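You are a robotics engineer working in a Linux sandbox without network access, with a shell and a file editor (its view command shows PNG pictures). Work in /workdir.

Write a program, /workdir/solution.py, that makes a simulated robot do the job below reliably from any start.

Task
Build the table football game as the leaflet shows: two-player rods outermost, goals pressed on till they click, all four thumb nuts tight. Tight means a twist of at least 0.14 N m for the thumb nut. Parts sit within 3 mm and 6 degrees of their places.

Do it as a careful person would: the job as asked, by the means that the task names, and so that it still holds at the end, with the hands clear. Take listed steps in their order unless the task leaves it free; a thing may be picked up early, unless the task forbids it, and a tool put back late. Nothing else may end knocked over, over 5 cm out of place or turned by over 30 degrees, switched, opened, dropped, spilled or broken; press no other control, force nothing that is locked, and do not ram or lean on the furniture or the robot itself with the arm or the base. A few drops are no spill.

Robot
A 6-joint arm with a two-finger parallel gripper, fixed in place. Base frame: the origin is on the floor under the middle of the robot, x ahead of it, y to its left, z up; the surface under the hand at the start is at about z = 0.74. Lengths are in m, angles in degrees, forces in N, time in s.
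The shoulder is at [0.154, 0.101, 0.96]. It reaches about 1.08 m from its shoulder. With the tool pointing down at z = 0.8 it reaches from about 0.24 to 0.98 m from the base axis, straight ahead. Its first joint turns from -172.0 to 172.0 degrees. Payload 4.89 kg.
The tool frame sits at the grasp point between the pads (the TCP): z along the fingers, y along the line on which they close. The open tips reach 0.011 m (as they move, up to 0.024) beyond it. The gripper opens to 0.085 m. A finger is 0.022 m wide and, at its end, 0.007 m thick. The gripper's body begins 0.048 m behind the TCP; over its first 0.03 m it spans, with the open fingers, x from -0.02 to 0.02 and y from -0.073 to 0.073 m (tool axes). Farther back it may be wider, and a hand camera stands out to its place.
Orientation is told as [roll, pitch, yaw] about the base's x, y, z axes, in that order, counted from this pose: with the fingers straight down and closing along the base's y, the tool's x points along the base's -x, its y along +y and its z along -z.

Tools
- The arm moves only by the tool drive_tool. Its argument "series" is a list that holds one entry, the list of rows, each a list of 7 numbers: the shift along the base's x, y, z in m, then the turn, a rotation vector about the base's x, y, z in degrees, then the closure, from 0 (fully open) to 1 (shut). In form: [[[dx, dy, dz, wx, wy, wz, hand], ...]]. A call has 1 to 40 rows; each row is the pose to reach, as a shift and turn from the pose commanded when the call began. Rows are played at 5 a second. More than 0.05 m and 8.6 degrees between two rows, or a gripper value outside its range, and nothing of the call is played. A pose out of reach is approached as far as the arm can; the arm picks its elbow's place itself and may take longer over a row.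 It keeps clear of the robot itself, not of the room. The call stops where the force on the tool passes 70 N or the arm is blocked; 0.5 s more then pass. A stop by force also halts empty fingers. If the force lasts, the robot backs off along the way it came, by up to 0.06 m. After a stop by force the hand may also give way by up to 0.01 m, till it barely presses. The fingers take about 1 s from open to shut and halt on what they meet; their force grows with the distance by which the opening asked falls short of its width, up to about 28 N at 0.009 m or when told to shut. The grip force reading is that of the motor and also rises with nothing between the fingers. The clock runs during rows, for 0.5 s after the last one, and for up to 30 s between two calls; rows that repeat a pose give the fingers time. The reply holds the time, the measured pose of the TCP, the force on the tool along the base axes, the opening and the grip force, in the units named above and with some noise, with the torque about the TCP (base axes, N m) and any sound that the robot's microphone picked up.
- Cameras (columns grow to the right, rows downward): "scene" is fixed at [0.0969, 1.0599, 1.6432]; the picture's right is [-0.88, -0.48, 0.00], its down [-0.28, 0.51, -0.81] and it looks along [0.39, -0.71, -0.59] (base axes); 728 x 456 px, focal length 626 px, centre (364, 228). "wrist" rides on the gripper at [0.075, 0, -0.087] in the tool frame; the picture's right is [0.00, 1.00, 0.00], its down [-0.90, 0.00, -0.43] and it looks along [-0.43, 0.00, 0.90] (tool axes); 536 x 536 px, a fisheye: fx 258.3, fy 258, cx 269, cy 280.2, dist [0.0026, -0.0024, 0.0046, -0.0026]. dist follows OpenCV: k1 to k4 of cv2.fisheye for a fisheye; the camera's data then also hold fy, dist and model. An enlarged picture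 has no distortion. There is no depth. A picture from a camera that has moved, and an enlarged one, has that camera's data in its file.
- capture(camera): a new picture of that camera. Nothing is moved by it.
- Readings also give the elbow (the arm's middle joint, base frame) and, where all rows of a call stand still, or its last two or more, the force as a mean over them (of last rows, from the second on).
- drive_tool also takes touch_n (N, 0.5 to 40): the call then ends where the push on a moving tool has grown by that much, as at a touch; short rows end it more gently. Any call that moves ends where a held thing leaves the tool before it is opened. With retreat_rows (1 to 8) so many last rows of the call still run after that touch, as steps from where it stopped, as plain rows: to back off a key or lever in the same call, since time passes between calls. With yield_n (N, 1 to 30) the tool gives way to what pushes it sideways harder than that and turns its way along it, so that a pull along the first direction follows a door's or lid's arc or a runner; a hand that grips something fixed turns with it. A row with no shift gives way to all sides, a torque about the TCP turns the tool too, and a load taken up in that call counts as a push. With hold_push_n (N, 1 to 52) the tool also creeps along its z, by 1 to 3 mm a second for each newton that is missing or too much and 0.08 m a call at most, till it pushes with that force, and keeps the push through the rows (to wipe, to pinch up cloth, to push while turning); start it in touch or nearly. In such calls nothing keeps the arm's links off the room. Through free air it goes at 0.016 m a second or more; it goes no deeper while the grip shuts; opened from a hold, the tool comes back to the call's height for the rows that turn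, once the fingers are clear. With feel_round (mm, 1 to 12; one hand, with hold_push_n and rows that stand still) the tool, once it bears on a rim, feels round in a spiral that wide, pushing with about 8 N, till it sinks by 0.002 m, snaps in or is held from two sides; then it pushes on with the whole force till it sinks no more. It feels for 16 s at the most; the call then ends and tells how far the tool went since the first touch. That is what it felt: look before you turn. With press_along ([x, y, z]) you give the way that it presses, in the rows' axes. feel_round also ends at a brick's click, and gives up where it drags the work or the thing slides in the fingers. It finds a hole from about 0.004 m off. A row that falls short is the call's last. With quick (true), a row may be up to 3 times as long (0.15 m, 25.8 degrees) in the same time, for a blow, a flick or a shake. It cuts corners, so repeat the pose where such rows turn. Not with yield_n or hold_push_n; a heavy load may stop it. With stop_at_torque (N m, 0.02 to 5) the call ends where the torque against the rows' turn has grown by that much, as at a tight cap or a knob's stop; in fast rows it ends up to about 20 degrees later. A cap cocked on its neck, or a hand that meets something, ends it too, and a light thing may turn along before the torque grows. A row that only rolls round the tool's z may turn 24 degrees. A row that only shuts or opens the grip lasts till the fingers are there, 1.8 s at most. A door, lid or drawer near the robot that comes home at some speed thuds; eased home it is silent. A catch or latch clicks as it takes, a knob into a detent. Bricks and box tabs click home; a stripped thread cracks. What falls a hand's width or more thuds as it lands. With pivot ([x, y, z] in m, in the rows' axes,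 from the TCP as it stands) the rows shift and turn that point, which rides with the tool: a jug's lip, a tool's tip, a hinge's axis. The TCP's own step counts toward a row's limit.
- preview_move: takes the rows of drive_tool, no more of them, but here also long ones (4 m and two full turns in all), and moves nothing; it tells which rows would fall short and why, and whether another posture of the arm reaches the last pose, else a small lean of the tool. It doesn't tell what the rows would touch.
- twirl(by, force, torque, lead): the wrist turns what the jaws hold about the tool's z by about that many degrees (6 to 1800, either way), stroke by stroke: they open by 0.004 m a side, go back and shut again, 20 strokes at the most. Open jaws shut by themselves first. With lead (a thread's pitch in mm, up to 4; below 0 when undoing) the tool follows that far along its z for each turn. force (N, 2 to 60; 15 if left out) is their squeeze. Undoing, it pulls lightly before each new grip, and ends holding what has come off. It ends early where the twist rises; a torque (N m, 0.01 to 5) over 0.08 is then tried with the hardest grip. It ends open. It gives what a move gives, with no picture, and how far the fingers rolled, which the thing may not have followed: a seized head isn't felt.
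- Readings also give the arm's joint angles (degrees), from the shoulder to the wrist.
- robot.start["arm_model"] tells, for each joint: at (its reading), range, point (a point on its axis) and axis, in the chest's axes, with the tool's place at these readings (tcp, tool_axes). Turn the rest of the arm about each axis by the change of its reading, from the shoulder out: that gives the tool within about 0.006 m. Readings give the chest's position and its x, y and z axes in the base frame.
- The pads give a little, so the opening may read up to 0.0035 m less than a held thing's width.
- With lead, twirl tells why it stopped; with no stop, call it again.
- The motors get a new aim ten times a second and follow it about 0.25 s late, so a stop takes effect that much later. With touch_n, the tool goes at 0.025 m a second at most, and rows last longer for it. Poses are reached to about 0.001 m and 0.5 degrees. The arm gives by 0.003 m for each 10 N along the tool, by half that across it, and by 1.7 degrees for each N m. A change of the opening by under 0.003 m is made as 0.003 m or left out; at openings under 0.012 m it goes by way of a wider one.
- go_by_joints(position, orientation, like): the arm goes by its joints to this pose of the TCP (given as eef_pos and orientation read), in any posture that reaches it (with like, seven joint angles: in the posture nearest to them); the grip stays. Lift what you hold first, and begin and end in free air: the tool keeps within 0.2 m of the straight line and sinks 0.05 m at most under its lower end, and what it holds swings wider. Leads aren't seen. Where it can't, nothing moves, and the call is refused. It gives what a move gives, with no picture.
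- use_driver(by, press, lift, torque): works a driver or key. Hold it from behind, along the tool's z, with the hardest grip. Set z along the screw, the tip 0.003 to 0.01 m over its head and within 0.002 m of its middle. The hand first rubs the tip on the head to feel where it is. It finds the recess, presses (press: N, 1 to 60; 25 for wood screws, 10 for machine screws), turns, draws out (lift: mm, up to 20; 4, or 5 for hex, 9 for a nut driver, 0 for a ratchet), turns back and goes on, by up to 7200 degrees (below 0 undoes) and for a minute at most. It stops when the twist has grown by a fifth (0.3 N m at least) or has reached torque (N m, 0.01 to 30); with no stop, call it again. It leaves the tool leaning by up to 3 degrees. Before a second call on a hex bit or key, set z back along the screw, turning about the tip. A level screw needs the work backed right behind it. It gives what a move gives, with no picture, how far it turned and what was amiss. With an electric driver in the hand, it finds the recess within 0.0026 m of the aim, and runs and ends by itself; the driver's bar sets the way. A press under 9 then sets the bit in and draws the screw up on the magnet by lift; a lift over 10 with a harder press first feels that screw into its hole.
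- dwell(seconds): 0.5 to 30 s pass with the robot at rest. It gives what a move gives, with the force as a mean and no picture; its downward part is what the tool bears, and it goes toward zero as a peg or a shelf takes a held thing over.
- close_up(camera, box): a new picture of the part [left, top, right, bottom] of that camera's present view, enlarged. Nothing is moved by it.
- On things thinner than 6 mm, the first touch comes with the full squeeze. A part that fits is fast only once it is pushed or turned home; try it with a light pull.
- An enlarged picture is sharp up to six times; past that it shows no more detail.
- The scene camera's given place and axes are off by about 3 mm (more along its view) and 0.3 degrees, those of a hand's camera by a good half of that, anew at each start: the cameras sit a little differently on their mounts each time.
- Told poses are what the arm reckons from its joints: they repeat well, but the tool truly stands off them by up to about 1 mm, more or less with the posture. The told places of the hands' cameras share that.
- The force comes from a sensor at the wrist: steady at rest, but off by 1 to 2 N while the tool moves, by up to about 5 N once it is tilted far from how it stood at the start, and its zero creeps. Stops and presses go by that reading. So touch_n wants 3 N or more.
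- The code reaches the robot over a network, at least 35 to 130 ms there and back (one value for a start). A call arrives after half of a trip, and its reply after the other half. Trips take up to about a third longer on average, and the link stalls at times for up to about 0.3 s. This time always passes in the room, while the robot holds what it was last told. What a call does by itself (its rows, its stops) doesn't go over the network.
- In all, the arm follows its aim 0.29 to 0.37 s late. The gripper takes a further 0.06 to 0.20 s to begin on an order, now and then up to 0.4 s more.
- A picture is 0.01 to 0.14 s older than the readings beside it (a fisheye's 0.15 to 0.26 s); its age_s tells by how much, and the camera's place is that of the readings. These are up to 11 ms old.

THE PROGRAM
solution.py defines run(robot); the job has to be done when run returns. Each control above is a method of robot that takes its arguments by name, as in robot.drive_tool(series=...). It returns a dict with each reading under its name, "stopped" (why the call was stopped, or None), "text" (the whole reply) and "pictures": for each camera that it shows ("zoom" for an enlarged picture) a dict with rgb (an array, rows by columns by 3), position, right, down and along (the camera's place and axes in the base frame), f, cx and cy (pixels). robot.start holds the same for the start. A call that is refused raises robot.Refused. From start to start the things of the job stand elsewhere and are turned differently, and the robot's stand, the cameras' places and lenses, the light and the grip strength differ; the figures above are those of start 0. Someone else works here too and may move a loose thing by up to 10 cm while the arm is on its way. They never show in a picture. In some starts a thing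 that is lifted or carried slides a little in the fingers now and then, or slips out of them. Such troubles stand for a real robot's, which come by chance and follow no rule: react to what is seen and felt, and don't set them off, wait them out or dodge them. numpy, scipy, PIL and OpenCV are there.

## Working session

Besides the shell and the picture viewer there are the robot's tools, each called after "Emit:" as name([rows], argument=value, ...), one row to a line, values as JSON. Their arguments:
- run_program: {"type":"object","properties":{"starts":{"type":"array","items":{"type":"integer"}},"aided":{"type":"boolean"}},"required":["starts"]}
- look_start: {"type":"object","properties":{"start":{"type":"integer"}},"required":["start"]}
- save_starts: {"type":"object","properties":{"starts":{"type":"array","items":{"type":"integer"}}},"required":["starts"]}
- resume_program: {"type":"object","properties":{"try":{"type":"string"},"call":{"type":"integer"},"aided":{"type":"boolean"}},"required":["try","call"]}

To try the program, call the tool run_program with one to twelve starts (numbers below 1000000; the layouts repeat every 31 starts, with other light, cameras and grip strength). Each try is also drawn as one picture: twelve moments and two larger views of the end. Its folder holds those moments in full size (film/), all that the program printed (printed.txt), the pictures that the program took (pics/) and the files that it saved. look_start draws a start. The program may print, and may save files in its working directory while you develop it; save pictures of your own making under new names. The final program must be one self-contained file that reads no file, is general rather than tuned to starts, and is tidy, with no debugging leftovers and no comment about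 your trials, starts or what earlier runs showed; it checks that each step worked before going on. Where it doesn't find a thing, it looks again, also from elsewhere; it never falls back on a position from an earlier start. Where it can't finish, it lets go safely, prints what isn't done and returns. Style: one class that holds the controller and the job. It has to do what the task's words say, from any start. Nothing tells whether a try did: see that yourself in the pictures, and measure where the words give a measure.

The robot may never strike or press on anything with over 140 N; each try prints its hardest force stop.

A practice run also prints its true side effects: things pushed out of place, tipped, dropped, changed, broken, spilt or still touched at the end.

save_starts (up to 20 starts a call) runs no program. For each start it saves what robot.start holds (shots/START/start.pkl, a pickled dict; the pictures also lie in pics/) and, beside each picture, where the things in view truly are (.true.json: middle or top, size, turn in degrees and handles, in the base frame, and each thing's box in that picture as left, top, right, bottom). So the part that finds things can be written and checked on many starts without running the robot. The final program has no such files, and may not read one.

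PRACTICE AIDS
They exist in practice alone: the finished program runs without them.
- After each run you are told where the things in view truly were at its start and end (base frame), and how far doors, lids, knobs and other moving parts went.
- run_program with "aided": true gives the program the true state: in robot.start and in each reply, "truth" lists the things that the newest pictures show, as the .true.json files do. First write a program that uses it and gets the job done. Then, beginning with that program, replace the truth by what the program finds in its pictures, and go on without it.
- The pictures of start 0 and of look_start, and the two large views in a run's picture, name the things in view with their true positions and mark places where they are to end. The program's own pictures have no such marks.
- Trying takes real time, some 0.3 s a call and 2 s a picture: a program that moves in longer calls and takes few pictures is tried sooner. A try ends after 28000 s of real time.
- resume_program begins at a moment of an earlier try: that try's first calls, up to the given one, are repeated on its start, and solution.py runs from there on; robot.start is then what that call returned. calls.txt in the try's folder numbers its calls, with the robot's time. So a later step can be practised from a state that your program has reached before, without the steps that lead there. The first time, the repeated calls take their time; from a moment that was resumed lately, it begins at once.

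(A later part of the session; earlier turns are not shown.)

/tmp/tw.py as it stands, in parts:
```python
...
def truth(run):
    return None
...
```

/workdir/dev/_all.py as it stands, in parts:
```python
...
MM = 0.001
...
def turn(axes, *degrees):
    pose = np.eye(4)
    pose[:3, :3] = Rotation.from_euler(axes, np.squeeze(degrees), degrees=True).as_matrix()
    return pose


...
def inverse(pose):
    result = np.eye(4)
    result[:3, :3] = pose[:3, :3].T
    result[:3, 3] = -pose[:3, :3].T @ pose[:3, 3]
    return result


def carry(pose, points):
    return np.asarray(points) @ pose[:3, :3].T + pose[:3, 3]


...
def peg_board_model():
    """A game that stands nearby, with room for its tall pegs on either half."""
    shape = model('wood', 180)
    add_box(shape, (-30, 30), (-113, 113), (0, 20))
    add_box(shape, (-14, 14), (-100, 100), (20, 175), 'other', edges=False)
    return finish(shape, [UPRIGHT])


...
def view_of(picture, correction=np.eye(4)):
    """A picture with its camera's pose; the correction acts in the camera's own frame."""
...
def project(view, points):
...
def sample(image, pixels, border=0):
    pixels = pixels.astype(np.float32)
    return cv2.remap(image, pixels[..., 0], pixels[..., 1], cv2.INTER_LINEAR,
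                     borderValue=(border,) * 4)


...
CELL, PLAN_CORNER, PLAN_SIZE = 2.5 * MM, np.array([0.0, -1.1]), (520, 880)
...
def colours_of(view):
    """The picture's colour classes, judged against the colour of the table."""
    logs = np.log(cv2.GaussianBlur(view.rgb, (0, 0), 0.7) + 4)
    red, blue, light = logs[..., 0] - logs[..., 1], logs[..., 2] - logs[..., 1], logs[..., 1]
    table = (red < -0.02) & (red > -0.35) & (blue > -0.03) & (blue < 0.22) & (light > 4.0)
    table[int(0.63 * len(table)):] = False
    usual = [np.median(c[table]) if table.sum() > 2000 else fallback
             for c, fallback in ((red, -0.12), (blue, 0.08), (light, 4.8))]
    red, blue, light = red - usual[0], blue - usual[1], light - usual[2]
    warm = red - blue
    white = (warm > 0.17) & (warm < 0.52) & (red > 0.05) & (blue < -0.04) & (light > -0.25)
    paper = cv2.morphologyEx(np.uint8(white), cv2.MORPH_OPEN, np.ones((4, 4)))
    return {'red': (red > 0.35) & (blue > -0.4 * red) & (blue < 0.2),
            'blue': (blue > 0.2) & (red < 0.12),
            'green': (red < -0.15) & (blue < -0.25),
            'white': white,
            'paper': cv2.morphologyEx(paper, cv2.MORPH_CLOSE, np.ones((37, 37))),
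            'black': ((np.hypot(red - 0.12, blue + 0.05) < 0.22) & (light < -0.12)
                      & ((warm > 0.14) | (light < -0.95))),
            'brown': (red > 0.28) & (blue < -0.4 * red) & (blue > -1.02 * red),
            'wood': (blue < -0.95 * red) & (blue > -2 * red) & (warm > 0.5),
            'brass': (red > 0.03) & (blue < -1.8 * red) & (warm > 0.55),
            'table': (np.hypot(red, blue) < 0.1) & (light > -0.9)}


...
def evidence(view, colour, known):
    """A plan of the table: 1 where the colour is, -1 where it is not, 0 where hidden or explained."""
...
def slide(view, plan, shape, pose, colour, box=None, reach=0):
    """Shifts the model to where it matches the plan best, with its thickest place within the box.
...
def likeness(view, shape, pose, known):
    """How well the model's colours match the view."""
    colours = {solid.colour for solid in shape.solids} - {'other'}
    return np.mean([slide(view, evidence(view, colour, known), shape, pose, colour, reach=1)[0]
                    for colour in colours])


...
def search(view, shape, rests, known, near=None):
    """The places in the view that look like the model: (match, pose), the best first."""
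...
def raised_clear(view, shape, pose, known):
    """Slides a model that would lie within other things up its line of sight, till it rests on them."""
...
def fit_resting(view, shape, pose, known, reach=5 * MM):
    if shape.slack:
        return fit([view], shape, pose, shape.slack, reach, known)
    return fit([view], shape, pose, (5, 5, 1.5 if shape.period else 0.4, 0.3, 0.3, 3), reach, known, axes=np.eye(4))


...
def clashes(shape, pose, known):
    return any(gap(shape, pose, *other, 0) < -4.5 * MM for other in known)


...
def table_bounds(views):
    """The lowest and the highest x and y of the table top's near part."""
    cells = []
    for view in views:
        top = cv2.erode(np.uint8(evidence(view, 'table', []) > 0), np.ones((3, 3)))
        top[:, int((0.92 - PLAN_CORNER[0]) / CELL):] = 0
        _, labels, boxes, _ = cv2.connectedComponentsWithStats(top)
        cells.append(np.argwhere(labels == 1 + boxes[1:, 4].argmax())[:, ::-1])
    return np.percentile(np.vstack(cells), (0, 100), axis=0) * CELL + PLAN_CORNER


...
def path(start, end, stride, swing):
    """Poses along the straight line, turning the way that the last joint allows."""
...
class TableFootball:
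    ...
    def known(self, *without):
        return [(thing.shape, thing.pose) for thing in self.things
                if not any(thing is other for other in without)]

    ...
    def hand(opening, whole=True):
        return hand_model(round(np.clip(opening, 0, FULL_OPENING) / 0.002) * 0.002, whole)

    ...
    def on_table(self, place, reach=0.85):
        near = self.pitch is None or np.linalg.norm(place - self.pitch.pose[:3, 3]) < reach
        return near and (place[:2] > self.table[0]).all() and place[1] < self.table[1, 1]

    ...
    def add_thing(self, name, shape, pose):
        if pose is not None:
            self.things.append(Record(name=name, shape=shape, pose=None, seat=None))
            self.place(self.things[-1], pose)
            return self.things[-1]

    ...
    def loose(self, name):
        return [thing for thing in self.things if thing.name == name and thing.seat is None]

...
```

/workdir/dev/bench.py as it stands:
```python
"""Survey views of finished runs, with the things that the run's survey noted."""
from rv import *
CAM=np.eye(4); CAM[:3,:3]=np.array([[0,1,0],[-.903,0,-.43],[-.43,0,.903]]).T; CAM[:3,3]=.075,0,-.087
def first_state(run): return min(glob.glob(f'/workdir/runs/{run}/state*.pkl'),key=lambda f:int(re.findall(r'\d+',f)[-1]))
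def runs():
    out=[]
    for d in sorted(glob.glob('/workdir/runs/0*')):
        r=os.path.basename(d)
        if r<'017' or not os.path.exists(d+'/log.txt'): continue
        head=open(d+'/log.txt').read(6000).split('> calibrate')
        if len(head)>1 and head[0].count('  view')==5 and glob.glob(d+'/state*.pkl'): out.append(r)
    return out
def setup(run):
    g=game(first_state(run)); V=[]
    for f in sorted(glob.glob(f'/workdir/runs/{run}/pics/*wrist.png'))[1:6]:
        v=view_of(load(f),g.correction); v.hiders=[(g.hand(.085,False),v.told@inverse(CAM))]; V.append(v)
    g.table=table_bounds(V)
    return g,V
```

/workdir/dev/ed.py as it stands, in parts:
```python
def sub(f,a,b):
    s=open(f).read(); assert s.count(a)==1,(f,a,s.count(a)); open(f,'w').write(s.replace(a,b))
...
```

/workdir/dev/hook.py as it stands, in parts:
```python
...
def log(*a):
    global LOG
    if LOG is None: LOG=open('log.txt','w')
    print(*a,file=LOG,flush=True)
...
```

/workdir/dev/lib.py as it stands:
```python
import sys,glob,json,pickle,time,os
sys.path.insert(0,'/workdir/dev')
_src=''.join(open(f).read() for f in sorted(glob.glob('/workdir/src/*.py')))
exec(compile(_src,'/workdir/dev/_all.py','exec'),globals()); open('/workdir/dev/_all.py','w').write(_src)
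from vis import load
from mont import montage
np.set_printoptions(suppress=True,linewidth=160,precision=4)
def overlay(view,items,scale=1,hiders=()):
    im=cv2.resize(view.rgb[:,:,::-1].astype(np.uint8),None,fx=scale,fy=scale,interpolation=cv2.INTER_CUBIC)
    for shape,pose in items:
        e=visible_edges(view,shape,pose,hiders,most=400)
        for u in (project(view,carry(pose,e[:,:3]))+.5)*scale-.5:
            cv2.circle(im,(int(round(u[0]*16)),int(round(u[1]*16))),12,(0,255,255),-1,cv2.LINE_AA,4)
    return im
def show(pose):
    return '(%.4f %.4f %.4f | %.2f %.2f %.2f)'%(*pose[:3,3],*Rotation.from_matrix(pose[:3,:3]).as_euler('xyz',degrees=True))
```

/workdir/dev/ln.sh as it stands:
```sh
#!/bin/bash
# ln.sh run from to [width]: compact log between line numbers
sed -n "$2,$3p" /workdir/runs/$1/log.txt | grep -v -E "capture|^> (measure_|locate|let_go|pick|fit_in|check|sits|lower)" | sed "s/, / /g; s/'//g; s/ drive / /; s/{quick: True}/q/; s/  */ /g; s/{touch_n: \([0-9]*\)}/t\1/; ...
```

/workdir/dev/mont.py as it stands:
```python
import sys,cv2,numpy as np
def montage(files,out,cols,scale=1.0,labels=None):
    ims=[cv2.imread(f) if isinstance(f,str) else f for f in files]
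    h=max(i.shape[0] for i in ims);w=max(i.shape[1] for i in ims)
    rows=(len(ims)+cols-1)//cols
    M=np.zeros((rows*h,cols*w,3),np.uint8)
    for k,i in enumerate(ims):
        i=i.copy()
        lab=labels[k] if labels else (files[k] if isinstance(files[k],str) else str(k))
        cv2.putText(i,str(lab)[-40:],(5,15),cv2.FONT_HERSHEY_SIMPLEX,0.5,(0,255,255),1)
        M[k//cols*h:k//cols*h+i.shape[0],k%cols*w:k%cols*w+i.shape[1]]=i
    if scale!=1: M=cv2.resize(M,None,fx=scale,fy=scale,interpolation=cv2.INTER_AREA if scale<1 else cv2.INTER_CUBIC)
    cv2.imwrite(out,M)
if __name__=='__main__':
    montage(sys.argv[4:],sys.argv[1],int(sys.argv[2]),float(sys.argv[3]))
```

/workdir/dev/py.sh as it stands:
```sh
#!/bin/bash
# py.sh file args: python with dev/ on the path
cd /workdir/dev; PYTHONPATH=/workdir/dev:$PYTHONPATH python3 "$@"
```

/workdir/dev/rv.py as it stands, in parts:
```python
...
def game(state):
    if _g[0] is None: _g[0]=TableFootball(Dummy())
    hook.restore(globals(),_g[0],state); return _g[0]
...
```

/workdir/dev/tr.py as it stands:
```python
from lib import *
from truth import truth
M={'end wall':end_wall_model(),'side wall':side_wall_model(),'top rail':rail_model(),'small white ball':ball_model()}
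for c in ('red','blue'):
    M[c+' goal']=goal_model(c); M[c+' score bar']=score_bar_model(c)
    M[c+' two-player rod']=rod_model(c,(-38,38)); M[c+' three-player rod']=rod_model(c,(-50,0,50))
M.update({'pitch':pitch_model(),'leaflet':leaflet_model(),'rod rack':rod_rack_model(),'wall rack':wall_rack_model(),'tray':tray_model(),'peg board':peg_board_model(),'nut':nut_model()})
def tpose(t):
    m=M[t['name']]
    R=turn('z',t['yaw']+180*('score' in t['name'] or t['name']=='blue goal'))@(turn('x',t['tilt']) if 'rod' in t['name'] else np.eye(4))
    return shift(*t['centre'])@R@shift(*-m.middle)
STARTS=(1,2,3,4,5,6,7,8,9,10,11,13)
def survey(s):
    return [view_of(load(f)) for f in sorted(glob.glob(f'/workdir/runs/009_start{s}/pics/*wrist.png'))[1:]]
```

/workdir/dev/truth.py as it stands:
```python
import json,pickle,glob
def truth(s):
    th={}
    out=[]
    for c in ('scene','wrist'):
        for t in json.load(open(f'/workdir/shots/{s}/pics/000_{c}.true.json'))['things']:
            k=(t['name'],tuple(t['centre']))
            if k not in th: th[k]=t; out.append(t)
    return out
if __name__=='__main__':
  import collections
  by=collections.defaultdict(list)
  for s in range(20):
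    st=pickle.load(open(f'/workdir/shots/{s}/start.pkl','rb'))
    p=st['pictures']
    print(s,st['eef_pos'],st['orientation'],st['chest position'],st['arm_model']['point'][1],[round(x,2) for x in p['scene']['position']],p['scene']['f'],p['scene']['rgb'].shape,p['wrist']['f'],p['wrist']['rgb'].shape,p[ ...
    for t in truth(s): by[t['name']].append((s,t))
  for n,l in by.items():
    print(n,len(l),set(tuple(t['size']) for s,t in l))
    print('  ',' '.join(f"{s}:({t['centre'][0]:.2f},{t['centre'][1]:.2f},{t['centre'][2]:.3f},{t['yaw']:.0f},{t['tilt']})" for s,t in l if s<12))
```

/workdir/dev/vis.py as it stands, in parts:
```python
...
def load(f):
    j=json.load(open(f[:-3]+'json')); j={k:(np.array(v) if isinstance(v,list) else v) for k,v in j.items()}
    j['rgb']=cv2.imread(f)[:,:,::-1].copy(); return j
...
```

View /workdir/dev/m.png

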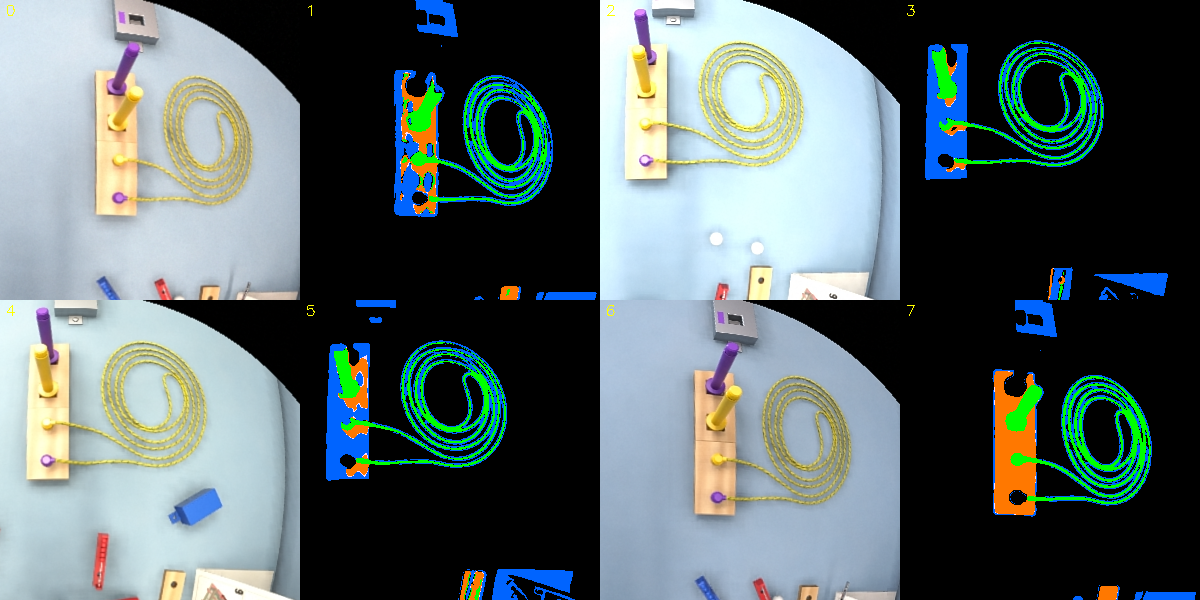

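```bash
cd /workdir && cat > /tmp/b.py <<'EOF'
from bench import *
import collections
def logs_of(view):
    logs = np.log(cv2.GaussianBlur(view.rgb, (0, 0), 0.7) + 4)
    red, blue, light = logs[..., 0] - logs[..., 1], logs[..., 2] - logs[..., 1], logs[..., 1]
    table = (red < -0.02) & (red > -0.35) & (blue > -0.03) & (blue < 0.22) & (light > 4.0)
    table[int(0.63 * len(table)):] = False
    u=[np.median(c[table]) for c in (red,blue,light)]
    return np.dstack([red-u[0],blue-u[1],light-u[2]]),u
R=runs(); PB={}
for r in R:
    g=game(first_state(r)); p=g.loose('peg board')
    if p and p[0].pose[1,3]>0: PB[int(r.split('start')[1])%31]=p[0].pose
print(sorted(PB))
rows=[]
for r in R:
    g,V=setup(r); L=[logs_of(v) for v in V]; s=int(r.split('start')[1]); o={}
    def col(pts):
        i=np.argmin([np.linalg.norm(project(v,pts.mean(0)[None])[0]-v.centre-[0,-90]) for v in V])
        px=project(V[i],pts); return np.median(sample(L[i][0].astype(np.float32),px[None])[0],0)
    grid=lambda xs,ys,z:np.array([(x,y,z) for x in xs for y in ys])*MM
    pb=PB.get(s%31)
    if pb is not None:
        pb=pb if pb[0,0]>0 else pb@turn('z',180)
        o['peg']=col(carry(pb,grid((-22,-18,18,22),range(-105,-10,10),20)))
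        o['yellow']=col(carry(pb,grid((-2,0,2),(-30,-28,-26),28)))
    for t in g.loose('tray'): o['tray']=col(carry(t.pose,grid((-12,12),range(-40,41,10),12)))
    for t in g.loose('rod rack'): o['rack']=col(carry(t.pose,grid(range(-60,61,10),range(-60,61,10),8)))
    for t in g.loose('side wall')[:1]: o['wall']=col(carry(t.pose,grid((-64,-10,0,10,64),(0,),50)))
    for t in g.loose('ball')[:1]: o['ball']=col(carry(t.pose,grid((-3,0,3),(-3,0,3),14)))
    for t in g.loose('thumb nut')[:1]: o['nut']=col(carry(t.pose,grid((-6,6),(-5,0,5),10)))
    o['floor']=col(np.array([[.1,.3,.74],[.12,.35,.74],[.1,.25,.74]]))
    o['table']=np.array(L[2][1]); rows.append((r,o))
pickle.dump(rows,open('/tmp/cols.pkl','wb'))
for k in ('peg','tray','rack','wall','ball','nut','yellow','floor','table'):
    a=np.array([[*o[k],o[k][0]-o[k][1]] for r,o in rows if k in o]); print(k,len(a))
    for j,n in enumerate(('red','blue','light','warm')): print('    ',n,np.percentile(a[:,j],(0,3,10,50,90,97,100)).round(2))
for r,o in rows:
    if 'peg' in o and o['peg'][0]-o['peg'][1]<.6: print(r,*['%s %.2f'%(k,o[k][0]-o[k][1]) for k in ('peg','tray','rack','wall','ball') if k in o],o['table'].round(2))
EOF
time dev/py.sh /tmp/b.py
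```

```text
[0, 1, 2, 3, 4, 5, 6, 7, 8, 9, 10, 11, 12, 13, 14, 15, 16, 17, 18, 19]
peg 60
     red [0.13 0.17 0.3  0.34 0.35 0.39 0.39]
     blue [-0.46 -0.46 -0.43 -0.39 -0.37 -0.33 -0.2 ]
     light [-0.08 -0.06 -0.05  0.07  0.14  0.15  0.17]
     warm [0.33 0.5  0.66 0.74 0.78 0.85 0.85]
tray 60
     red [0.18 0.24 0.29 0.35 0.36 0.38 0.39]
     blue [-0.47 -0.46 -0.46 -0.44 -0.39 -0.39 -0.36]
     light [-0.03  0.01  0.05  0.08  0.11  0.12  0.13]
     warm [0.59 0.61 0.68 0.8  0.82 0.84 0.84]
rack 60
     red [0.28 0.3  0.33 0.35 0.38 0.41 0.42]
     blue [-0.47 -0.45 -0.43 -0.41 -0.38 -0.36 -0.35]
     light [-0.26 -0.22 -0.18 -0.09  0.01  0.02  0.05]
     warm [0.64 0.67 0.71 0.77 0.81 0.85 0.88]
wall 60
     red [0.12 0.15 0.17 0.19 0.2  0.22 0.22]
     blue [-0.19 -0.19 -0.18 -0.17 -0.15 -0.14 -0.1 ]
     light [0.27 0.31 0.34 0.5  0.62 0.65 0.66]
     warm [0.25 0.26 0.31 0.36 0.38 0.4  0.42]
ball 60
     red [0.09 0.1  0.13 0.15 0.17 0.18 0.25]
     blue [-0.45 -0.2  -0.16 -0.13 -0.1  -0.06 -0.03]
     light [-0.86  0.12  0.21  0.34  0.4   0.43  0.45]
     warm [0.15 0.16 0.22 0.29 0.33 0.38 0.7 ]
nut 60
     red [0.22 0.26 0.27 0.3  0.33 0.36 0.43]
     blue [-0.95 -0.89 -0.85 -0.78 -0.71 -0.68 -0.65]
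     light [-0.72 -0.68 -0.61 -0.45 -0.17  0.37  0.69]
     warm [0.93 0.95 1.01 1.08 1.17 1.23 1.38]
yellow 60
     red [0.07 0.12 0.2  0.3  0.34 0.36 0.37]
     blue [-1.58 -1.41 -1.05 -0.81 -0.62 -0.47 -0.22]
     light [-0.06 -0.05  0.05  0.27  0.37  0.4   0.4 ]
     warm [0.33 0.59 0.84 1.09 1.37 1.77 1.94]
floor 60
     red [0.17 0.19 0.24 0.27 0.31 0.31 0.32]
     blue [-0.56 -0.56 -0.53 -0.48 -0.39 -0.38 -0.33]
     light [-1.58 -1.47 -1.34 -1.01 -0.69 -0.6  -0.6 ]
     warm [0.51 0.58 0.63 0.75 0.82 0.84 0.89]
table 60
     red [-0.25 -0.22 -0.17 -0.13 -0.09 -0.07 -0.06]
     blue [0.01 0.02 0.03 0.08 0.12 0.17 0.18]
     light [4.43 4.69 4.79 4.93 5.17 5.21 5.32]
     warm [-0.43 -0.35 -0.28 -0.2  -0.13 -0.12 -0.07]
024_start36 peg 0.33 tray 0.59 rack 0.69 wall 0.25 ball 0.16 [-0.14  0.08  5.32]
024_start37 peg 0.40 tray 0.61 rack 0.64 wall 0.34 ball 0.18 [-0.11  0.02  5.09]
025_start64 peg 0.53 tray 0.66 rack 0.69 wall 0.26 ball 0.48 [-0.07  0.05  5.17]
real	0m48.677s
user	1m1.272s
sys	0m2.998s
```

```bash
cd /workdir && cat > /tmp/c.py <<'EOF'
from bench import *
from tr import truth
import collections
R=runs(); N=collections.defaultdict(list)
for r in R:
    g=game(first_state(r)); s=int(r.split('start')[1])
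    N[s%31].append((r,[t.pose[:3,3].copy() for t in g.loose('thumb nut')],[t.pose[:3,3].copy() for t in g.loose('ball')],collections.Counter(t.name for t in g.things)))
for l,rs in sorted(N.items()):
    T=[np.array(t['centre']) for t in truth(l) if 'ball' in t['name']]
    print(l,' '.join('(%.0f,%.0f,%.0f)'%tuple(p*1000) for p in sorted(rs[-1][1],key=lambda p:p[1])))
    for r,n,b,c in rs:
        odd=[p for p in n if sum(min([np.linalg.norm(p-q) for q in o[1]]+[1])<.012 for o in rs)<=len(rs)/2]
        bad=[p for p in b if min(np.linalg.norm((p-q)[:2]) for q in T)>.012]
        miss=[k for k in ('leaflet','rod rack','wall rack','tray','peg board') if not c[k]]
        if odd or bad or len(n)<4 or len(b)<2 or sum(c.values())!=26: print('    ',r,len(n),len(b),sum(c.values()),miss,'odd nuts',np.round(odd,3).tolist(),'bad balls',np.round(bad,3).tolist())
EOF
dev/py.sh /tmp/c.py
```

```text
0 (847,-439,740) (765,-390,740) (859,-182,740) (810,-144,740)
1 (928,-377,740) (883,-186,740) (919,-115,740) (1020,-95,740)
2 (964,-378,740) (958,-207,740) (946,-11,740) (702,680,740)
     021_start33 4 2 26 [] odd nuts [[0.997, -0.125, 0.74]] bad balls []
     025_start64 4 2 26 [] odd nuts [[0.702, 0.68, 0.74]] bad balls [[0.676, 0.604, 0.74]]
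3 (778,-592,740) (798,-531,740) (835,-234,740) (814,-193,740)
4 (866,-432,740) (901,-258,740) (937,-171,740) (847,-92,740)
     017_start4 4 2 26 [] odd nuts [] bad balls [[0.531, -0.687, 0.74]]
5 (938,-163,740) (849,-142,740) (819,-64,740) (881,42,740)
     024_start36 4 2 25 ['peg board'] odd nuts [] bad balls []
6 (864,-476,740) (844,-289,740) (915,-163,740) (880,-102,740)
     017_start6 4 2 26 [] odd nuts [] bad balls [[0.535, -0.713, 0.74]]
     018_start6 4 2 26 [] odd nuts [] bad balls [[0.534, -0.714, 0.74]]
     024_start37 4 2 26 [] odd nuts [] bad balls [[0.69, 0.191, 0.75]]
7 (801,-368,740) (823,-245,740) (903,-235,740) (863,-93,740)
     025_start69 4 2 26 [] odd nuts [] bad balls [[1.01, 0.409, 0.74]]
8 (994,-427,740) (880,-281,740) (929,-152,740) (926,-69,740)
9 (967,-533,740) (959,-337,740) (888,-325,740) (936,-93,740)
10 (928,-294,740) (869,-238,740) (877,-83,740) (961,-70,740)
11 (895,-347,740) (1023,-329,740) (977,-308,740) (900,-306,740)
     018_start11 4 2 26 [] odd nuts [] bad balls [[1.066, 0.301, 0.74]]
     024_start42 4 2 26 [] odd nuts [] bad balls [[1.064, 0.303, 0.74]]
12 (864,-564,740) (782,-447,740) (859,-293,740) (875,-241,740)
13 (897,-467,740) (939,-280,740) (865,-113,740) (936,-112,740)
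14 (826,-295,740) (860,-179,740) (811,-110,740) (889,-13,740)
     019_start14 4 2 26 [] odd nuts [] bad balls [[0.534, -0.73, 0.74]]
     020_start14 4 2 26 [] odd nuts [] bad balls [[0.533, -0.731, 0.74]]
     024_start45 4 2 25 [] odd nuts [] bad balls []
15 (881,-559,740) (964,-411,740) (834,-377,740) (973,-309,740)
16 (513,-464,740) (809,-274,740) (874,-236,740) (446,-213,740)
17 (830,-564,740) (814,-170,740) (868,-67,740) (873,-18,740)
18 (627,-343,760) (947,-327,740) (941,-172,740) (968,-130,740)
     025_start49 4 2 26 [] odd nuts [[0.627, -0.343, 0.76]] bad balls [[0.629, -0.331, 0.74]]
19 (837,-449,740) (832,-383,740) (823,-129,740) (808,-29,740)
     021_start19 4 2 26 [] odd nuts [] bad balls [[0.993, 0.498, 0.74]]
```

```bash
cd /workdir && cat > /tmp/d.py <<'EOF'
from bench import *
import lib
old=colours_of
def parts(view):
    rgb=cv2.GaussianBlur(view.rgb, (0, 0), 0.7)
    logs = np.log(rgb + 4)
    red, blue, light = logs[..., 0] - logs[..., 1], logs[..., 2] - logs[..., 1], logs[..., 1]
    table = (red < -0.02) & (red > -0.35) & (blue > -0.03) & (blue < 0.22) & (light > 4.0)
    table[int(0.63 * len(table)):] = False
    u=[np.median(c[table]) for c in (red,blue,light)]
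    return rgb,red-u[0],blue-u[1],light-u[2]
def new(view):
    c=old(view); rgb,red,blue,light=parts(view); warm=red-blue
    glare=(rgb[...,0]>243)&(blue<-0.17)&(red>0.08)&(light<0.27)
    w=c['wood']|glare&(blue>-2.5*red)
    return {'wood':c['wood'],'a':w,'b':w&(light>-0.6),'c':w&(light>-0.8)}
lib.colours_of=new
R=runs(); PB={}
for r in R:
    g=game(first_state(r)); p=g.loose('peg board')
    if p and p[0].pose[1,3]>0: PB[int(r.split('start')[1])%31]=p[0].pose
out={}
for r in R[20:]:
    g=game(first_state(r)); V=[]
    for f in sorted(glob.glob(f'/workdir/runs/{r}/pics/*wrist.png'))[1:6]:
        v=view_of(load(f),g.correction); v.hiders=[(g.hand(.085,False),v.told@inverse(CAM))]; V.append(v)
    items=[(n,t.shape,t.pose) for n in ('rod rack','wall rack','tray') for t in g.loose(n)]+[('peg',peg_board_model(),PB[int(r.split('start')[1])%31])]
    for n,shape,pose in items:
        v=min(V,key=lambda v:np.linalg.norm(project(v,pose[None,:3,3])[0]-v.centre-[0,-90]))
        out.setdefault(n,[]).append([slide(v,evidence(v,k,[]),shape,pose,'wood',reach=2)[0] for k in ('wood','a','b','c')])
for n,a in out.items(): print(n); print(np.percentile(a,(0,3,10,50,100),axis=0).T.round(2))
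EOF
time dev/py.sh /tmp/d.py
```

```text
rod rack
[[0.67 0.68 0.68 0.76 0.87]
 [0.67 0.68 0.68 0.77 0.87]
 [0.6  0.62 0.66 0.73 0.85]
 [0.66 0.67 0.68 0.76 0.86]]
wall rack
[[0.42 0.44 0.48 0.56 0.63]
 [0.42 0.44 0.48 0.56 0.63]
 [0.3  0.31 0.34 0.42 0.55]
 [0.41 0.42 0.43 0.51 0.6 ]]
tray
[[0.4  0.68 0.75 0.86 0.91]
 [0.65 0.69 0.75 0.86 0.91]
 [0.61 0.68 0.74 0.82 0.88]
 [0.63 0.68 0.74 0.84 0.89]]
peg
[[0.07 0.22 0.62 0.68 0.72]
 [0.5  0.57 0.65 0.69 0.72]
 [0.5  0.57 0.65 0.68 0.72]
 [0.5  0.57 0.65 0.69 0.72]]
real	0m27.034s
user	0m36.829s
sys	0m1.474s
```

```bash
cd /workdir && cat dev/ed.py && cat > /tmp/e.py <<'EOF'
from ed import *
sub(D,"""    logs = np.log(cv2.GaussianBlur(view.rgb, (0, 0), 0.7) + 4)
""","""    smooth = cv2.GaussianBlur(view.rgb, (0, 0), 0.7)
    logs = np.log(smooth + 4)
""")
sub(D,"""    white = (warm > 0.17) & (warm < 0.52) & (red > 0.05) & (blue < -0.04) & (light > -0.25)
""","""    white = (warm > 0.17) & (warm < 0.52) & (red > 0.05) & (blue < -0.04) & (light > -0.25)
    glaring_wood = (smooth[..., 0] > 243) & (blue < -0.17) & (blue > -2.5 * red) & (light < 0.27)
""")
sub(D,"""(blue > -2 * red) & (warm > 0.5),""","""(blue > -2 * red) & (warm > 0.5) | glaring_wood,""")
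sub(D,"int((0.92 - PLAN_CORNER[0]) / CELL)","int((0.62 - PLAN_CORNER[0]) / CELL)")
EOF
dev/py.sh /tmp/e.py
cat > /tmp/f.py <<'EOF'
from bench import *
from tr import truth
import collections,multiprocessing as mp
R=runs(); N=collections.defaultdict(list); PB={}
for r in R:
    g=game(first_state(r)); s=int(r.split('start')[1])%31
    N[s]+=[t.pose[:3,3].copy() for t in g.loose('thumb nut')]
    p=g.loose('peg board')
    if p and p[0].pose[1,3]>0: PB[s]=p[0].pose
def real_nuts(s):
    out=[]
    for p in N[s]:
        if p[1]<.5 and abs(p[2]-.74)<.005 and all(np.linalg.norm(p-q)>.015 for q in out): out.append(p)
    return out
def one(r):
    cv2.setNumThreads(1)
    g,V=setup(r); s=int(r.split('start')[1])%31
    g.things=[t for t in g.things if t.name not in('ball','thumb nut','peg board')]; g.add_thing('peg board',peg_board_model(),PB[s])
    rows=[]; known=g.known()
    for name,T in (('ball',[np.array(t['centre']) for t in truth(s) if 'ball' in t['name']]),('thumb nut',real_nuts(s))):
        shape=g.kinds[name].shape
        for i,v in enumerate(V):
            for match,p in search(v,shape,shape.rests,known):
                if match>.25 and g.on_table(carry(p,shape.middle)):
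                    q,sh,n=fit_resting(v,shape,raised_clear(v,shape,p,known),known)
                    d=[np.linalg.norm((q[:3,3]-t)[:2]) for t in T]
                    likes=[likeness(o,shape,q,known) for o in V]
                    ring=slide(v,evidence(v,'table',[]),shape,q,shape.colour)[0]
                    rows.append(dict(run=r,name=name,view=i,pose=q,match0=match,share=sh,n=n,likes=likes,ring=ring,clash=clashes(shape,q,known),d=min(d),which=int(np.argmin(d)),count=len(T)))
    return r,g.table,rows
if __name__=='__main__':
    with mp.Pool(2) as P: out=P.map(one,R,1)
    pickle.dump(out,open('/tmp/cands.pkl','wb'))
    for r,t,_ in out[20:]: print(r[4:],(t*1000).round().astype(int).ravel()[[0,1,3]],end=' ')
EOF
time OMP_NUM_THREADS=1 OPENBLAS_NUM_THREADS=1 dev/py.sh /tmp/f.py
```

```text
def sub(f,a,b):
    s=open(f).read(); assert s.count(a)==1,(f,a,s.count(a)); open(f,'w').write(s.replace(a,b))
def between(f,a,b,new):
    s=open(f).read(); assert s.count(a)==1,(a,s.count(a)); i=s.index(a); j=s.index(b,i+1) if b else len(s); open(f,'w').write(s[:i]+new+s[j:])
A,B,C,D,E,F=['/workdir/src/'+n for n in ('a_geometry.py','b_models.py','c_vision.py','d_search.py','e_arm.py','f_control.py')]
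H='/workdir/dev/hook.py'
start16 [ 225 -740  973] start17 [ 232 -660  967] start18 [ 318 -768  967] start9 [ 278 -758  967] start11 [ 275 -803  973] start14 [ 220 -773  962] start16 [ 225 -740  967] start9 [ 278 -758  970] start15 [ 222 -803  970] start18 [ 318 -708  967] start19 [ 230 -710  965] start31 [ 230 -758  967] start32 [ 270 -660  967] start33 [ 322 -708  970] start34 [ 230 -800  967] start35 [ 228 -568  960] start36 [ 230 -660  918] start37 [ 230 -663  965] start38 [ 230 -805  967] start39 [ 228 -660  967] start40 [ 272 -758  973] start41 [ 275 -663  970] start42 [ 275 -775  973] start43 [ 230 -660  962] start44 [ 228 -663  973] start45 [ 230 -708  965] start46 [ 228 -805  965] start47 [ 228 -708  967] start45 [ 230 -710  970] start48 [ 198 -665  965] start49 [ 322 -708  965] start50 [ 228 -710  967] start62 [ 228 -758  970] start63 [ 278 -663  962] start64 [ 308 -708  973] start65 [ 228 -755  967] start66 [ 205 -568  962] start67 [ 225 -663  965] start68 [ 225 -660  967] start69 [ 230 -805  970] 
real	1m9.280s
user	2m4.293s
sys	0m2.779s
```

```bash
cd /workdir && cat > /tmp/g.py <<'EOF'
import pickle,numpy as np,collections
np.set_printoptions(suppress=True,linewidth=170,precision=2)
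out=pickle.load(open('/tmp/cands.pkl','rb'))
for name in ('ball','thumb nut'):
    rows=[c for _,_,rs in out for c in rs if c['name']==name]
    for c in rows:
        c['match']=c['likes'][c['view']]; c['echo']=max(l for i,l in enumerate(c['likes']) if i!=c['view']); c['worst']=min(c['likes'])
        c['merit']=c['match']+c['share']+.4*c['echo']-.3*c['clash']
    best={}
    for c in rows:
        if c['d']<.008:
            k=(c['run'],c['which'])
            if k not in best or c['merit']>best[k]['merit']: best[k]=c
    false=[c for c in rows if c['d']>.02 and c['merit']>.85]
    print(name,'true',len(best),'of',sum({c['run']:c['count'] for c in rows}.values()),'false',len(false))
    for k in ('match0','match','share','echo','worst','ring','merit'):
        print('  %7s'%k,np.percentile([c[k] for c in best.values()],(0,2,5,20,50,100)),np.percentile([c[k] for c in false],(0,50,80,95,100)))
    f=lambda c:print('    ',c['run'],c['view'],c['pose'][:3,3].round(3),*['%s %.2f'%(k,c[k]) for k in ('match0','match','share','echo','worst','ring','merit')],c['clash'])
    print(' weakest true'); [f(c) for c in sorted(best.values(),key=lambda c:c['merit'])[:8]]
    print(' strongest false'); [f(c) for c in sorted(false,key=lambda c:-c['merit'])[:14]]
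EOF
python3 /tmp/g.py
```

```text
ball true 120 of 120 false 95
   match0 [0.25 0.4  0.51 0.59 0.69 0.89] [0.25 0.4  0.5  0.67 0.78]
    match [0.27 0.4  0.5  0.59 0.68 0.87] [0.22 0.4  0.49 0.63 0.81]
    share [0.45 0.46 0.47 0.53 0.58 0.87] [0.23 0.55 0.74 0.81 1.  ]
     echo [0.   0.   0.   0.21 0.58 0.82] [0.   0.07 0.2  0.25 0.44]
    worst [0. 0. 0. 0. 0. 0.] [-0.2  0.   0.   0.   0. ]
     ring [-0.94 -0.85 -0.84 -0.8  -0.76 -0.18] [-1.   -0.42 -0.28 -0.11 -0.  ]
    merit [1.06 1.12 1.16 1.34 1.45 1.85] [0.85 0.98 1.15 1.27 1.55]
 weakest true
     021_start19 3 [0.39 0.34 0.74] match0 0.54 match 0.50 share 0.56 echo 0.00 worst 0.00 ring -0.65 merit 1.06 False
     019_start14 3 [0.41 0.32 0.74] match0 0.60 match 0.61 share 0.47 echo 0.00 worst 0.00 ring -0.69 merit 1.08 False
     025_start45 1 [0.42 0.33 0.74] match0 0.56 match 0.57 share 0.53 echo 0.05 worst 0.00 ring -0.74 merit 1.12 False
     025_start64 1 [0.58 0.43 0.74] match0 0.30 match 0.29 share 0.62 echo 0.51 worst 0.00 ring -0.49 merit 1.12 False
     025_start69 3 [0.72 0.37 0.74] match0 0.25 match 0.27 share 0.68 echo 0.45 worst 0.00 ring -0.57 merit 1.13 False
     024_start40 3 [0.76 0.38 0.74] match0 0.42 match 0.42 share 0.65 echo 0.20 worst 0.00 ring -0.73 merit 1.15 False
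     020_start14 3 [0.42 0.32 0.74] match0 0.66 match 0.66 share 0.50 echo 0.00 worst 0.00 ring -0.79 merit 1.16 False
     025_start66 0 [0.61 0.68 0.74] match0 0.69 match 0.68 share 0.50 echo 0.00 worst 0.00 ring -0.80 merit 1.18 False
 strongest false
     025_start49 1 [ 0.63 -0.33  0.74] match0 0.42 match 0.42 share 1.00 echo 0.34 worst 0.00 ring -1.00 merit 1.55 False
     024_start37 4 [0.62 0.74 0.76] match0 0.65 match 0.61 share 0.84 echo 0.00 worst 0.00 ring -0.20 merit 1.45 False
     019_start18 3 [ 0.57 -0.73  0.74] match0 0.78 match 0.81 share 0.50 echo 0.00 worst -0.00 ring -0.37 merit 1.31 False
     024_start42 4 [1.06 0.3  0.74] match0 0.47 match 0.47 share 0.76 echo 0.20 worst 0.00 ring -0.52 merit 1.31 False
     024_start43 2 [0.99 0.06 0.74] match0 0.46 match 0.43 share 0.81 echo 0.09 worst 0.00 ring -0.49 merit 1.28 False
     024_start36 4 [0.62 0.65 0.76] match0 0.58 match 0.57 share 0.65 echo 0.13 worst 0.00 ring -0.47 merit 1.27 False
     019_start14 1 [ 0.54 -0.72  0.74] match0 0.76 match 0.72 share 0.53 echo 0.00 worst 0.00 ring -0.56 merit 1.25 False
     025_start50 0 [0.99 0.5  0.74] match0 0.45 match 0.47 share 0.77 echo 0.00 worst 0.00 ring -0.56 merit 1.24 False
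     017_start5 4 [1.01 0.49 0.74] match0 0.44 match 0.44 share 0.80 echo 0.00 worst -0.06 ring -0.53 merit 1.24 False
     025_start69 4 [1.01 0.41 0.74] match0 0.47 match 0.47 share 0.75 echo 0.00 worst -0.03 ring -0.55 merit 1.22 False
     025_start67 0 [1.01 0.49 0.74] match0 0.40 match 0.40 share 0.81 echo 0.00 worst -0.07 ring -0.54 merit 1.21 False
     018_start6 0 [1.02 0.5  0.74] match0 0.37 match 0.36 share 0.84 echo 0.00 worst -0.04 ring -0.45 merit 1.20 False
     019_start18 0 [1.12 0.47 0.74] match0 0.40 match 0.39 share 0.80 echo 0.02 worst 0.00 ring -0.51 merit 1.20 False
     021_start18 0 [1.12 0.47 0.74] match0 0.39 match 0.41 share 0.78 echo 0.03 worst 0.00 ring -0.54 merit 1.20 False
thumb nut true 240 of 240 false 143
   match0 [0.38 0.56 0.6  0.64 0.68 0.85] [0.25 0.34 0.38 0.43 0.68]
    match [0.35 0.55 0.59 0.63 0.67 0.83] [0.19 0.32 0.37 0.44 0.64]
    share [0.72 0.77 0.79 0.82 0.86 1.  ] [0.21 0.57 0.64 0.71 0.79]
     echo [0.   0.14 0.24 0.53 0.63 0.81] [0.   0.12 0.32 0.37 0.41]
    worst [-0.  0.  0.  0.  0.  0.] [-0.07  0.    0.    0.    0.  ]
     ring [-1.   -1.   -1.   -1.   -0.99 -0.55] [-0.6  -0.37 -0.22 -0.12  0.  ]
    merit [1.44 1.56 1.59 1.67 1.77 2.09] [0.85 0.94 1.01 1.13 1.22]
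 weakest true
     024_start41 2 [ 0.96 -0.07  0.74] match0 0.50 match 0.52 share 0.72 echo 0.51 worst 0.00 ring -0.94 merit 1.44 False
     018_start11 1 [ 1.02 -0.33  0.74] match0 0.57 match 0.54 share 0.77 echo 0.48 worst 0.00 ring -0.98 merit 1.50 False
     024_start41 2 [ 0.88 -0.08  0.74] match0 0.56 match 0.55 share 0.77 echo 0.53 worst 0.00 ring -0.96 merit 1.53 False
     020_start11 1 [ 1.02 -0.33  0.74] match0 0.56 match 0.59 share 0.79 echo 0.39 worst 0.00 ring -0.98 merit 1.54 False
     024_start41 3 [ 0.93 -0.29  0.74] match0 0.62 match 0.61 share 0.75 echo 0.47 worst 0.00 ring -0.93 merit 1.55 False
     019_start17 4 [ 0.83 -0.56  0.74] match0 0.73 match 0.72 share 0.84 echo 0.00 worst 0.00 ring -0.99 merit 1.56 False
     024_start41 3 [ 0.87 -0.24  0.74] match0 0.58 match 0.56 share 0.80 echo 0.50 worst 0.00 ring -0.95 merit 1.56 False
     024_start44 1 [ 0.94 -0.28  0.74] match0 0.63 match 0.58 share 0.78 echo 0.53 worst 0.00 ring -0.99 merit 1.57 False
 strongest false
     018_start9 3 [0.81 0.64 0.74] match0 0.29 match 0.28 share 0.79 echo 0.38 worst 0.00 ring -0.02 merit 1.22 False
     017_start9 3 [0.81 0.64 0.74] match0 0.27 match 0.28 share 0.79 echo 0.36 worst 0.00 ring -0.07 merit 1.21 False
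     017_start3 1 [0.71 0.6  0.74] match0 0.40 match 0.39 share 0.65 echo 0.35 worst 0.00 ring -0.18 merit 1.18 False
     019_start9 3 [0.81 0.64 0.74] match0 0.29 match 0.26 share 0.76 echo 0.37 worst 0.00 ring 0.00 merit 1.18 False
     020_start9 3 [0.81 0.64 0.74] match0 0.26 match 0.26 share 0.77 echo 0.36 worst 0.00 ring -0.04 merit 1.17 False
     024_start40 3 [0.81 0.63 0.74] match0 0.25 match 0.25 share 0.76 echo 0.39 worst 0.00 ring -0.06 merit 1.17 False
     017_start5 4 [0.71 0.76 0.74] match0 0.39 match 0.35 share 0.79 echo 0.00 worst 0.00 ring -0.27 merit 1.14 False
     017_start11 4 [0.77 0.6  0.74] match0 0.38 match 0.37 share 0.63 echo 0.33 worst 0.00 ring -0.35 merit 1.14 False
     024_start42 3 [0.76 0.6  0.74] match0 0.42 match 0.39 share 0.60 echo 0.34 worst 0.00 ring -0.18 merit 1.12 False
     018_start5 4 [0.71 0.76 0.74] match0 0.37 match 0.35 share 0.76 echo 0.00 worst 0.00 ring -0.28 merit 1.11 False
     021_start15 4 [0.71 0.6  0.74] match0 0.37 match 0.35 share 0.60 echo 0.30 worst 0.00 ring -0.35 merit 1.07 False
     025_start45 0 [0.75 0.63 0.74] match0 0.33 match 0.34 share 0.68 echo 0.09 worst 0.00 ring -0.52 merit 1.06 False
     025_start69 4 [0.63 0.58 0.76] match0 0.36 match 0.31 share 0.65 echo 0.23 worst 0.00 ring -0.18 merit 1.05 False
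     025_start45 0 [0.75 0.63 0.74] match0 0.31 match 0.33 share 0.68 echo 0.09 worst 0.00 ring -0.46 merit 1.05 False
```

```bash
cd /workdir && dev/ln.sh 025_start68 942 1022 165
```

```text
SAVED 484 cpu 105
> do_step red score bar
#485 20 q [676.7 522.3 850.8] [0.2 0.1 -94.8] F [-0.16 -1.19 -0.03] T [0.17 -0.05 0.01] w34.3 
 view 85
 found (678.2 522.7 740.0 | -0.00 -0.02 -4.27) share 0.83 n 370
 plan cost 0.0 width 16.0 fits 1 tilt 0 (678.2 522.7 740.0 | -0.00 -0.02 -4.27)
#487 15 t7 [678.2 522.7 765.4] [0.1 0.1 -94.2] F [-0.4 0.0 -0.5] T [-0.01 -0.06 0.0] w34.3 
 view 86
 preclose (678.4 522.4 739.5 | -0.03 0.08 -4.23) share 0.86 n 356
#489 2 [678.2 522.7 765.5] [0.1 0.1 -94.2] F [-0.34 -0.03 -0.17] T [-0.02 -0.03 -0.01] w16.1 g38 
#490 18 q [662.4 85.9 860.2] [-0.1 0.2 0.2] F [-0.88 -1.08 -0.26] T [0.01 -0.09 -0.01] w16.1 g38 
 view 87
TROUBLE it has slid in the fingers
 held (-4.5 1.4 31.0 | 169.44 -0.16 89.87) share 0.51 n 306 slid -4.5 1.4 5.6 | 0.1 -10.6 -0.1
> recover
#492 8 [662.1 86.5 890.1] [-0.1 0.2 0.2] F [-0.82 -0.24 0.01] T [0.02 -0.07 0.01] w16.1 g38 
> do_step red score bar
#493 7 q [663.6 85.3 866.8] [0.2 10.5 -0.2] F [-0.49 -0.48 -0.63] T [0.09 -0.09 0.01] w16.1 g37 
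 view 88
TROUBLE it has slid in the fingers
 held (-5.0 1.1 32.3 | 163.11 -0.24 90.03) share 0.60 n 315 slid -0.4 -0.2 1.3 | 0.1 -6.3 0.1
> recover
#495 8 [663.4 85.3 896.6] [0.2 10.5 -0.2] F [-0.61 -0.49 -0.7] T [0.07 -0.09 -0.02] w16.1 g38 
> do_step red score bar
#496 7 q [666.5 84.9 867.8] [0.4 16.8 0.2] F [-0.78 -1.01 -0.62] T [0.16 -0.16 -0.06] w16.1 g38 
 view 89
 held (-5.1 0.9 32.6 | 163.04 -0.30 90.11) share 0.55 n 317 slid -0.1 -0.2 0.3 | 0.1 -0.1 0.1
 board (662.2 -59.3 760.0 | -0.01 0.04 -89.96) share 0.73 n 196
#498 8 t7 [666.8 84.6 850.4] [0.4 16.8 0.2] F [-0.94 -1.57 0.18] T [0.17 -0.13 -0.04] w16.1 g38 
#499 4 [667.1 84.4 848.9] [0.4 16.7 0.2] F [-1.29 -1.67 2.6] T [0.19 -0.18 -0.04] w16.1 g37 
> wiggle 
#500 18 [666.9 84.5 848.9] [0.1 16.8 0.2] F [-0.37 -0.62 2.72] T [-0.01 -0.16 0.0] w16.1 g38 
> wiggle 
#501 18 [667.3 84.4 848.8] [0.2 17.0 0.0] F [1.75 -0.76 1.67] T [0.08 -0.25 -0.02] w16.1 g38 
> wiggle 
#502 18 [667.0 84.4 848.8] [0.4 16.8 0.2] F [-0.44 -0.79 2.18] T [0.04 -0.11 0.01] w16.1 g38 
> wiggle 
#503 18 [667.3 84.7 848.2] [0.4 16.7 0.2] F [0.7 -2.27 1.1] T [0.18 -0.13 -0.08] w16.1 g38 
#504 5 [667.4 85.0 846.7] [0.6 16.5 0.3] F [0.94 1.05 1.41] T [0.22 -0.12 -0.02] w16.1 g38 
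 bears at 3.9
#505 2 [667.1 84.1 845.5] [0.2 16.8 0.2] F [-0.54 -0.54 -0.04] T [0.12 -0.12 -0.03] w25.9 
#506 6 [687.1 83.8 912.9] [0.2 16.8 0.2] F [-2.0 -1.1 -0.1] T [0.15 -0.27 -0.05] w25.9 
 view 90
#508 12 q [700.2 -71.4 1039.5] [-0.2 -0.2 -17.7] F [-0.25 -1.1 -0.62] T [0.05 -0.05 0.01] w84.7 
 view 91
#510 13 q [674.4 -21.7 1039.7] [0.0 0.0 72.4] F [-0.35 -0.18 -0.4] T [0.01 -0.09 0.03] w84.7 
 view 92
#512 14 q [652.2 -91.5 1040.1] [0.0 0.0 -93.9] F [0.5 -0.2 -0.7] T [-0.01 0.06 0.01] w84.7 
#513 5 q [650.2 -97.3 1040.2] [0.0 -0.1 -107.6] F [-0.43 -0.61 -0.57] T [0.07 -0.03 0.03] w84.7 
 view 93
TROUBLE the board is not where it was
> recover
#515 8 [650.0 -97.1 1070.2] [0.0 -0.1 -107.6] F [-0.96 -1.09 -0.87] T [0.15 -0.13 0.0] w84.7 
> do_step red score bar
#516 18 q [661.8 85.7 924.2] [0.2 0.0 0.0] F [-0.25 -0.6 -0.31] T [0.04 -0.12 0.02] w33.9 
 view 94
 NOTFOUND (663.0 86.2 814.0 | -0.45 -0.25 90.11) share 0.23 n 422
> search_for 
#518 7 q [703.1 83.8 959.9] [0.3 0.0 -3.7] F [-0.52 -1.05 -0.17] T [0.13 -0.13 0.02] w85.1 
```

```bash
cd /workdir && R=runs/025_start68; python3 - <<'EOF'
import sys,cv2; sys.path.insert(0,'/workdir/dev')
from mont import montage
import glob
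R='/workdir/runs/025_start68/'
pics=sorted(glob.glob(R+'pics/*wrist.png'))[1:]
ims=[cv2.imread(R+'v%03d.jpg'%n)[200:640,130:730] for n in (87,88,89)]
ims+=[cv2.resize(cv2.imread(pics[n-1]),None,fx=1.6,fy=1.6)[100:540,130:730] for n in (90,91,94)]
montage(ims,'/workdir/dev/m.png',3,labels=[87,88,89,90,91,94])
EOF
```

```text
(no output)
```

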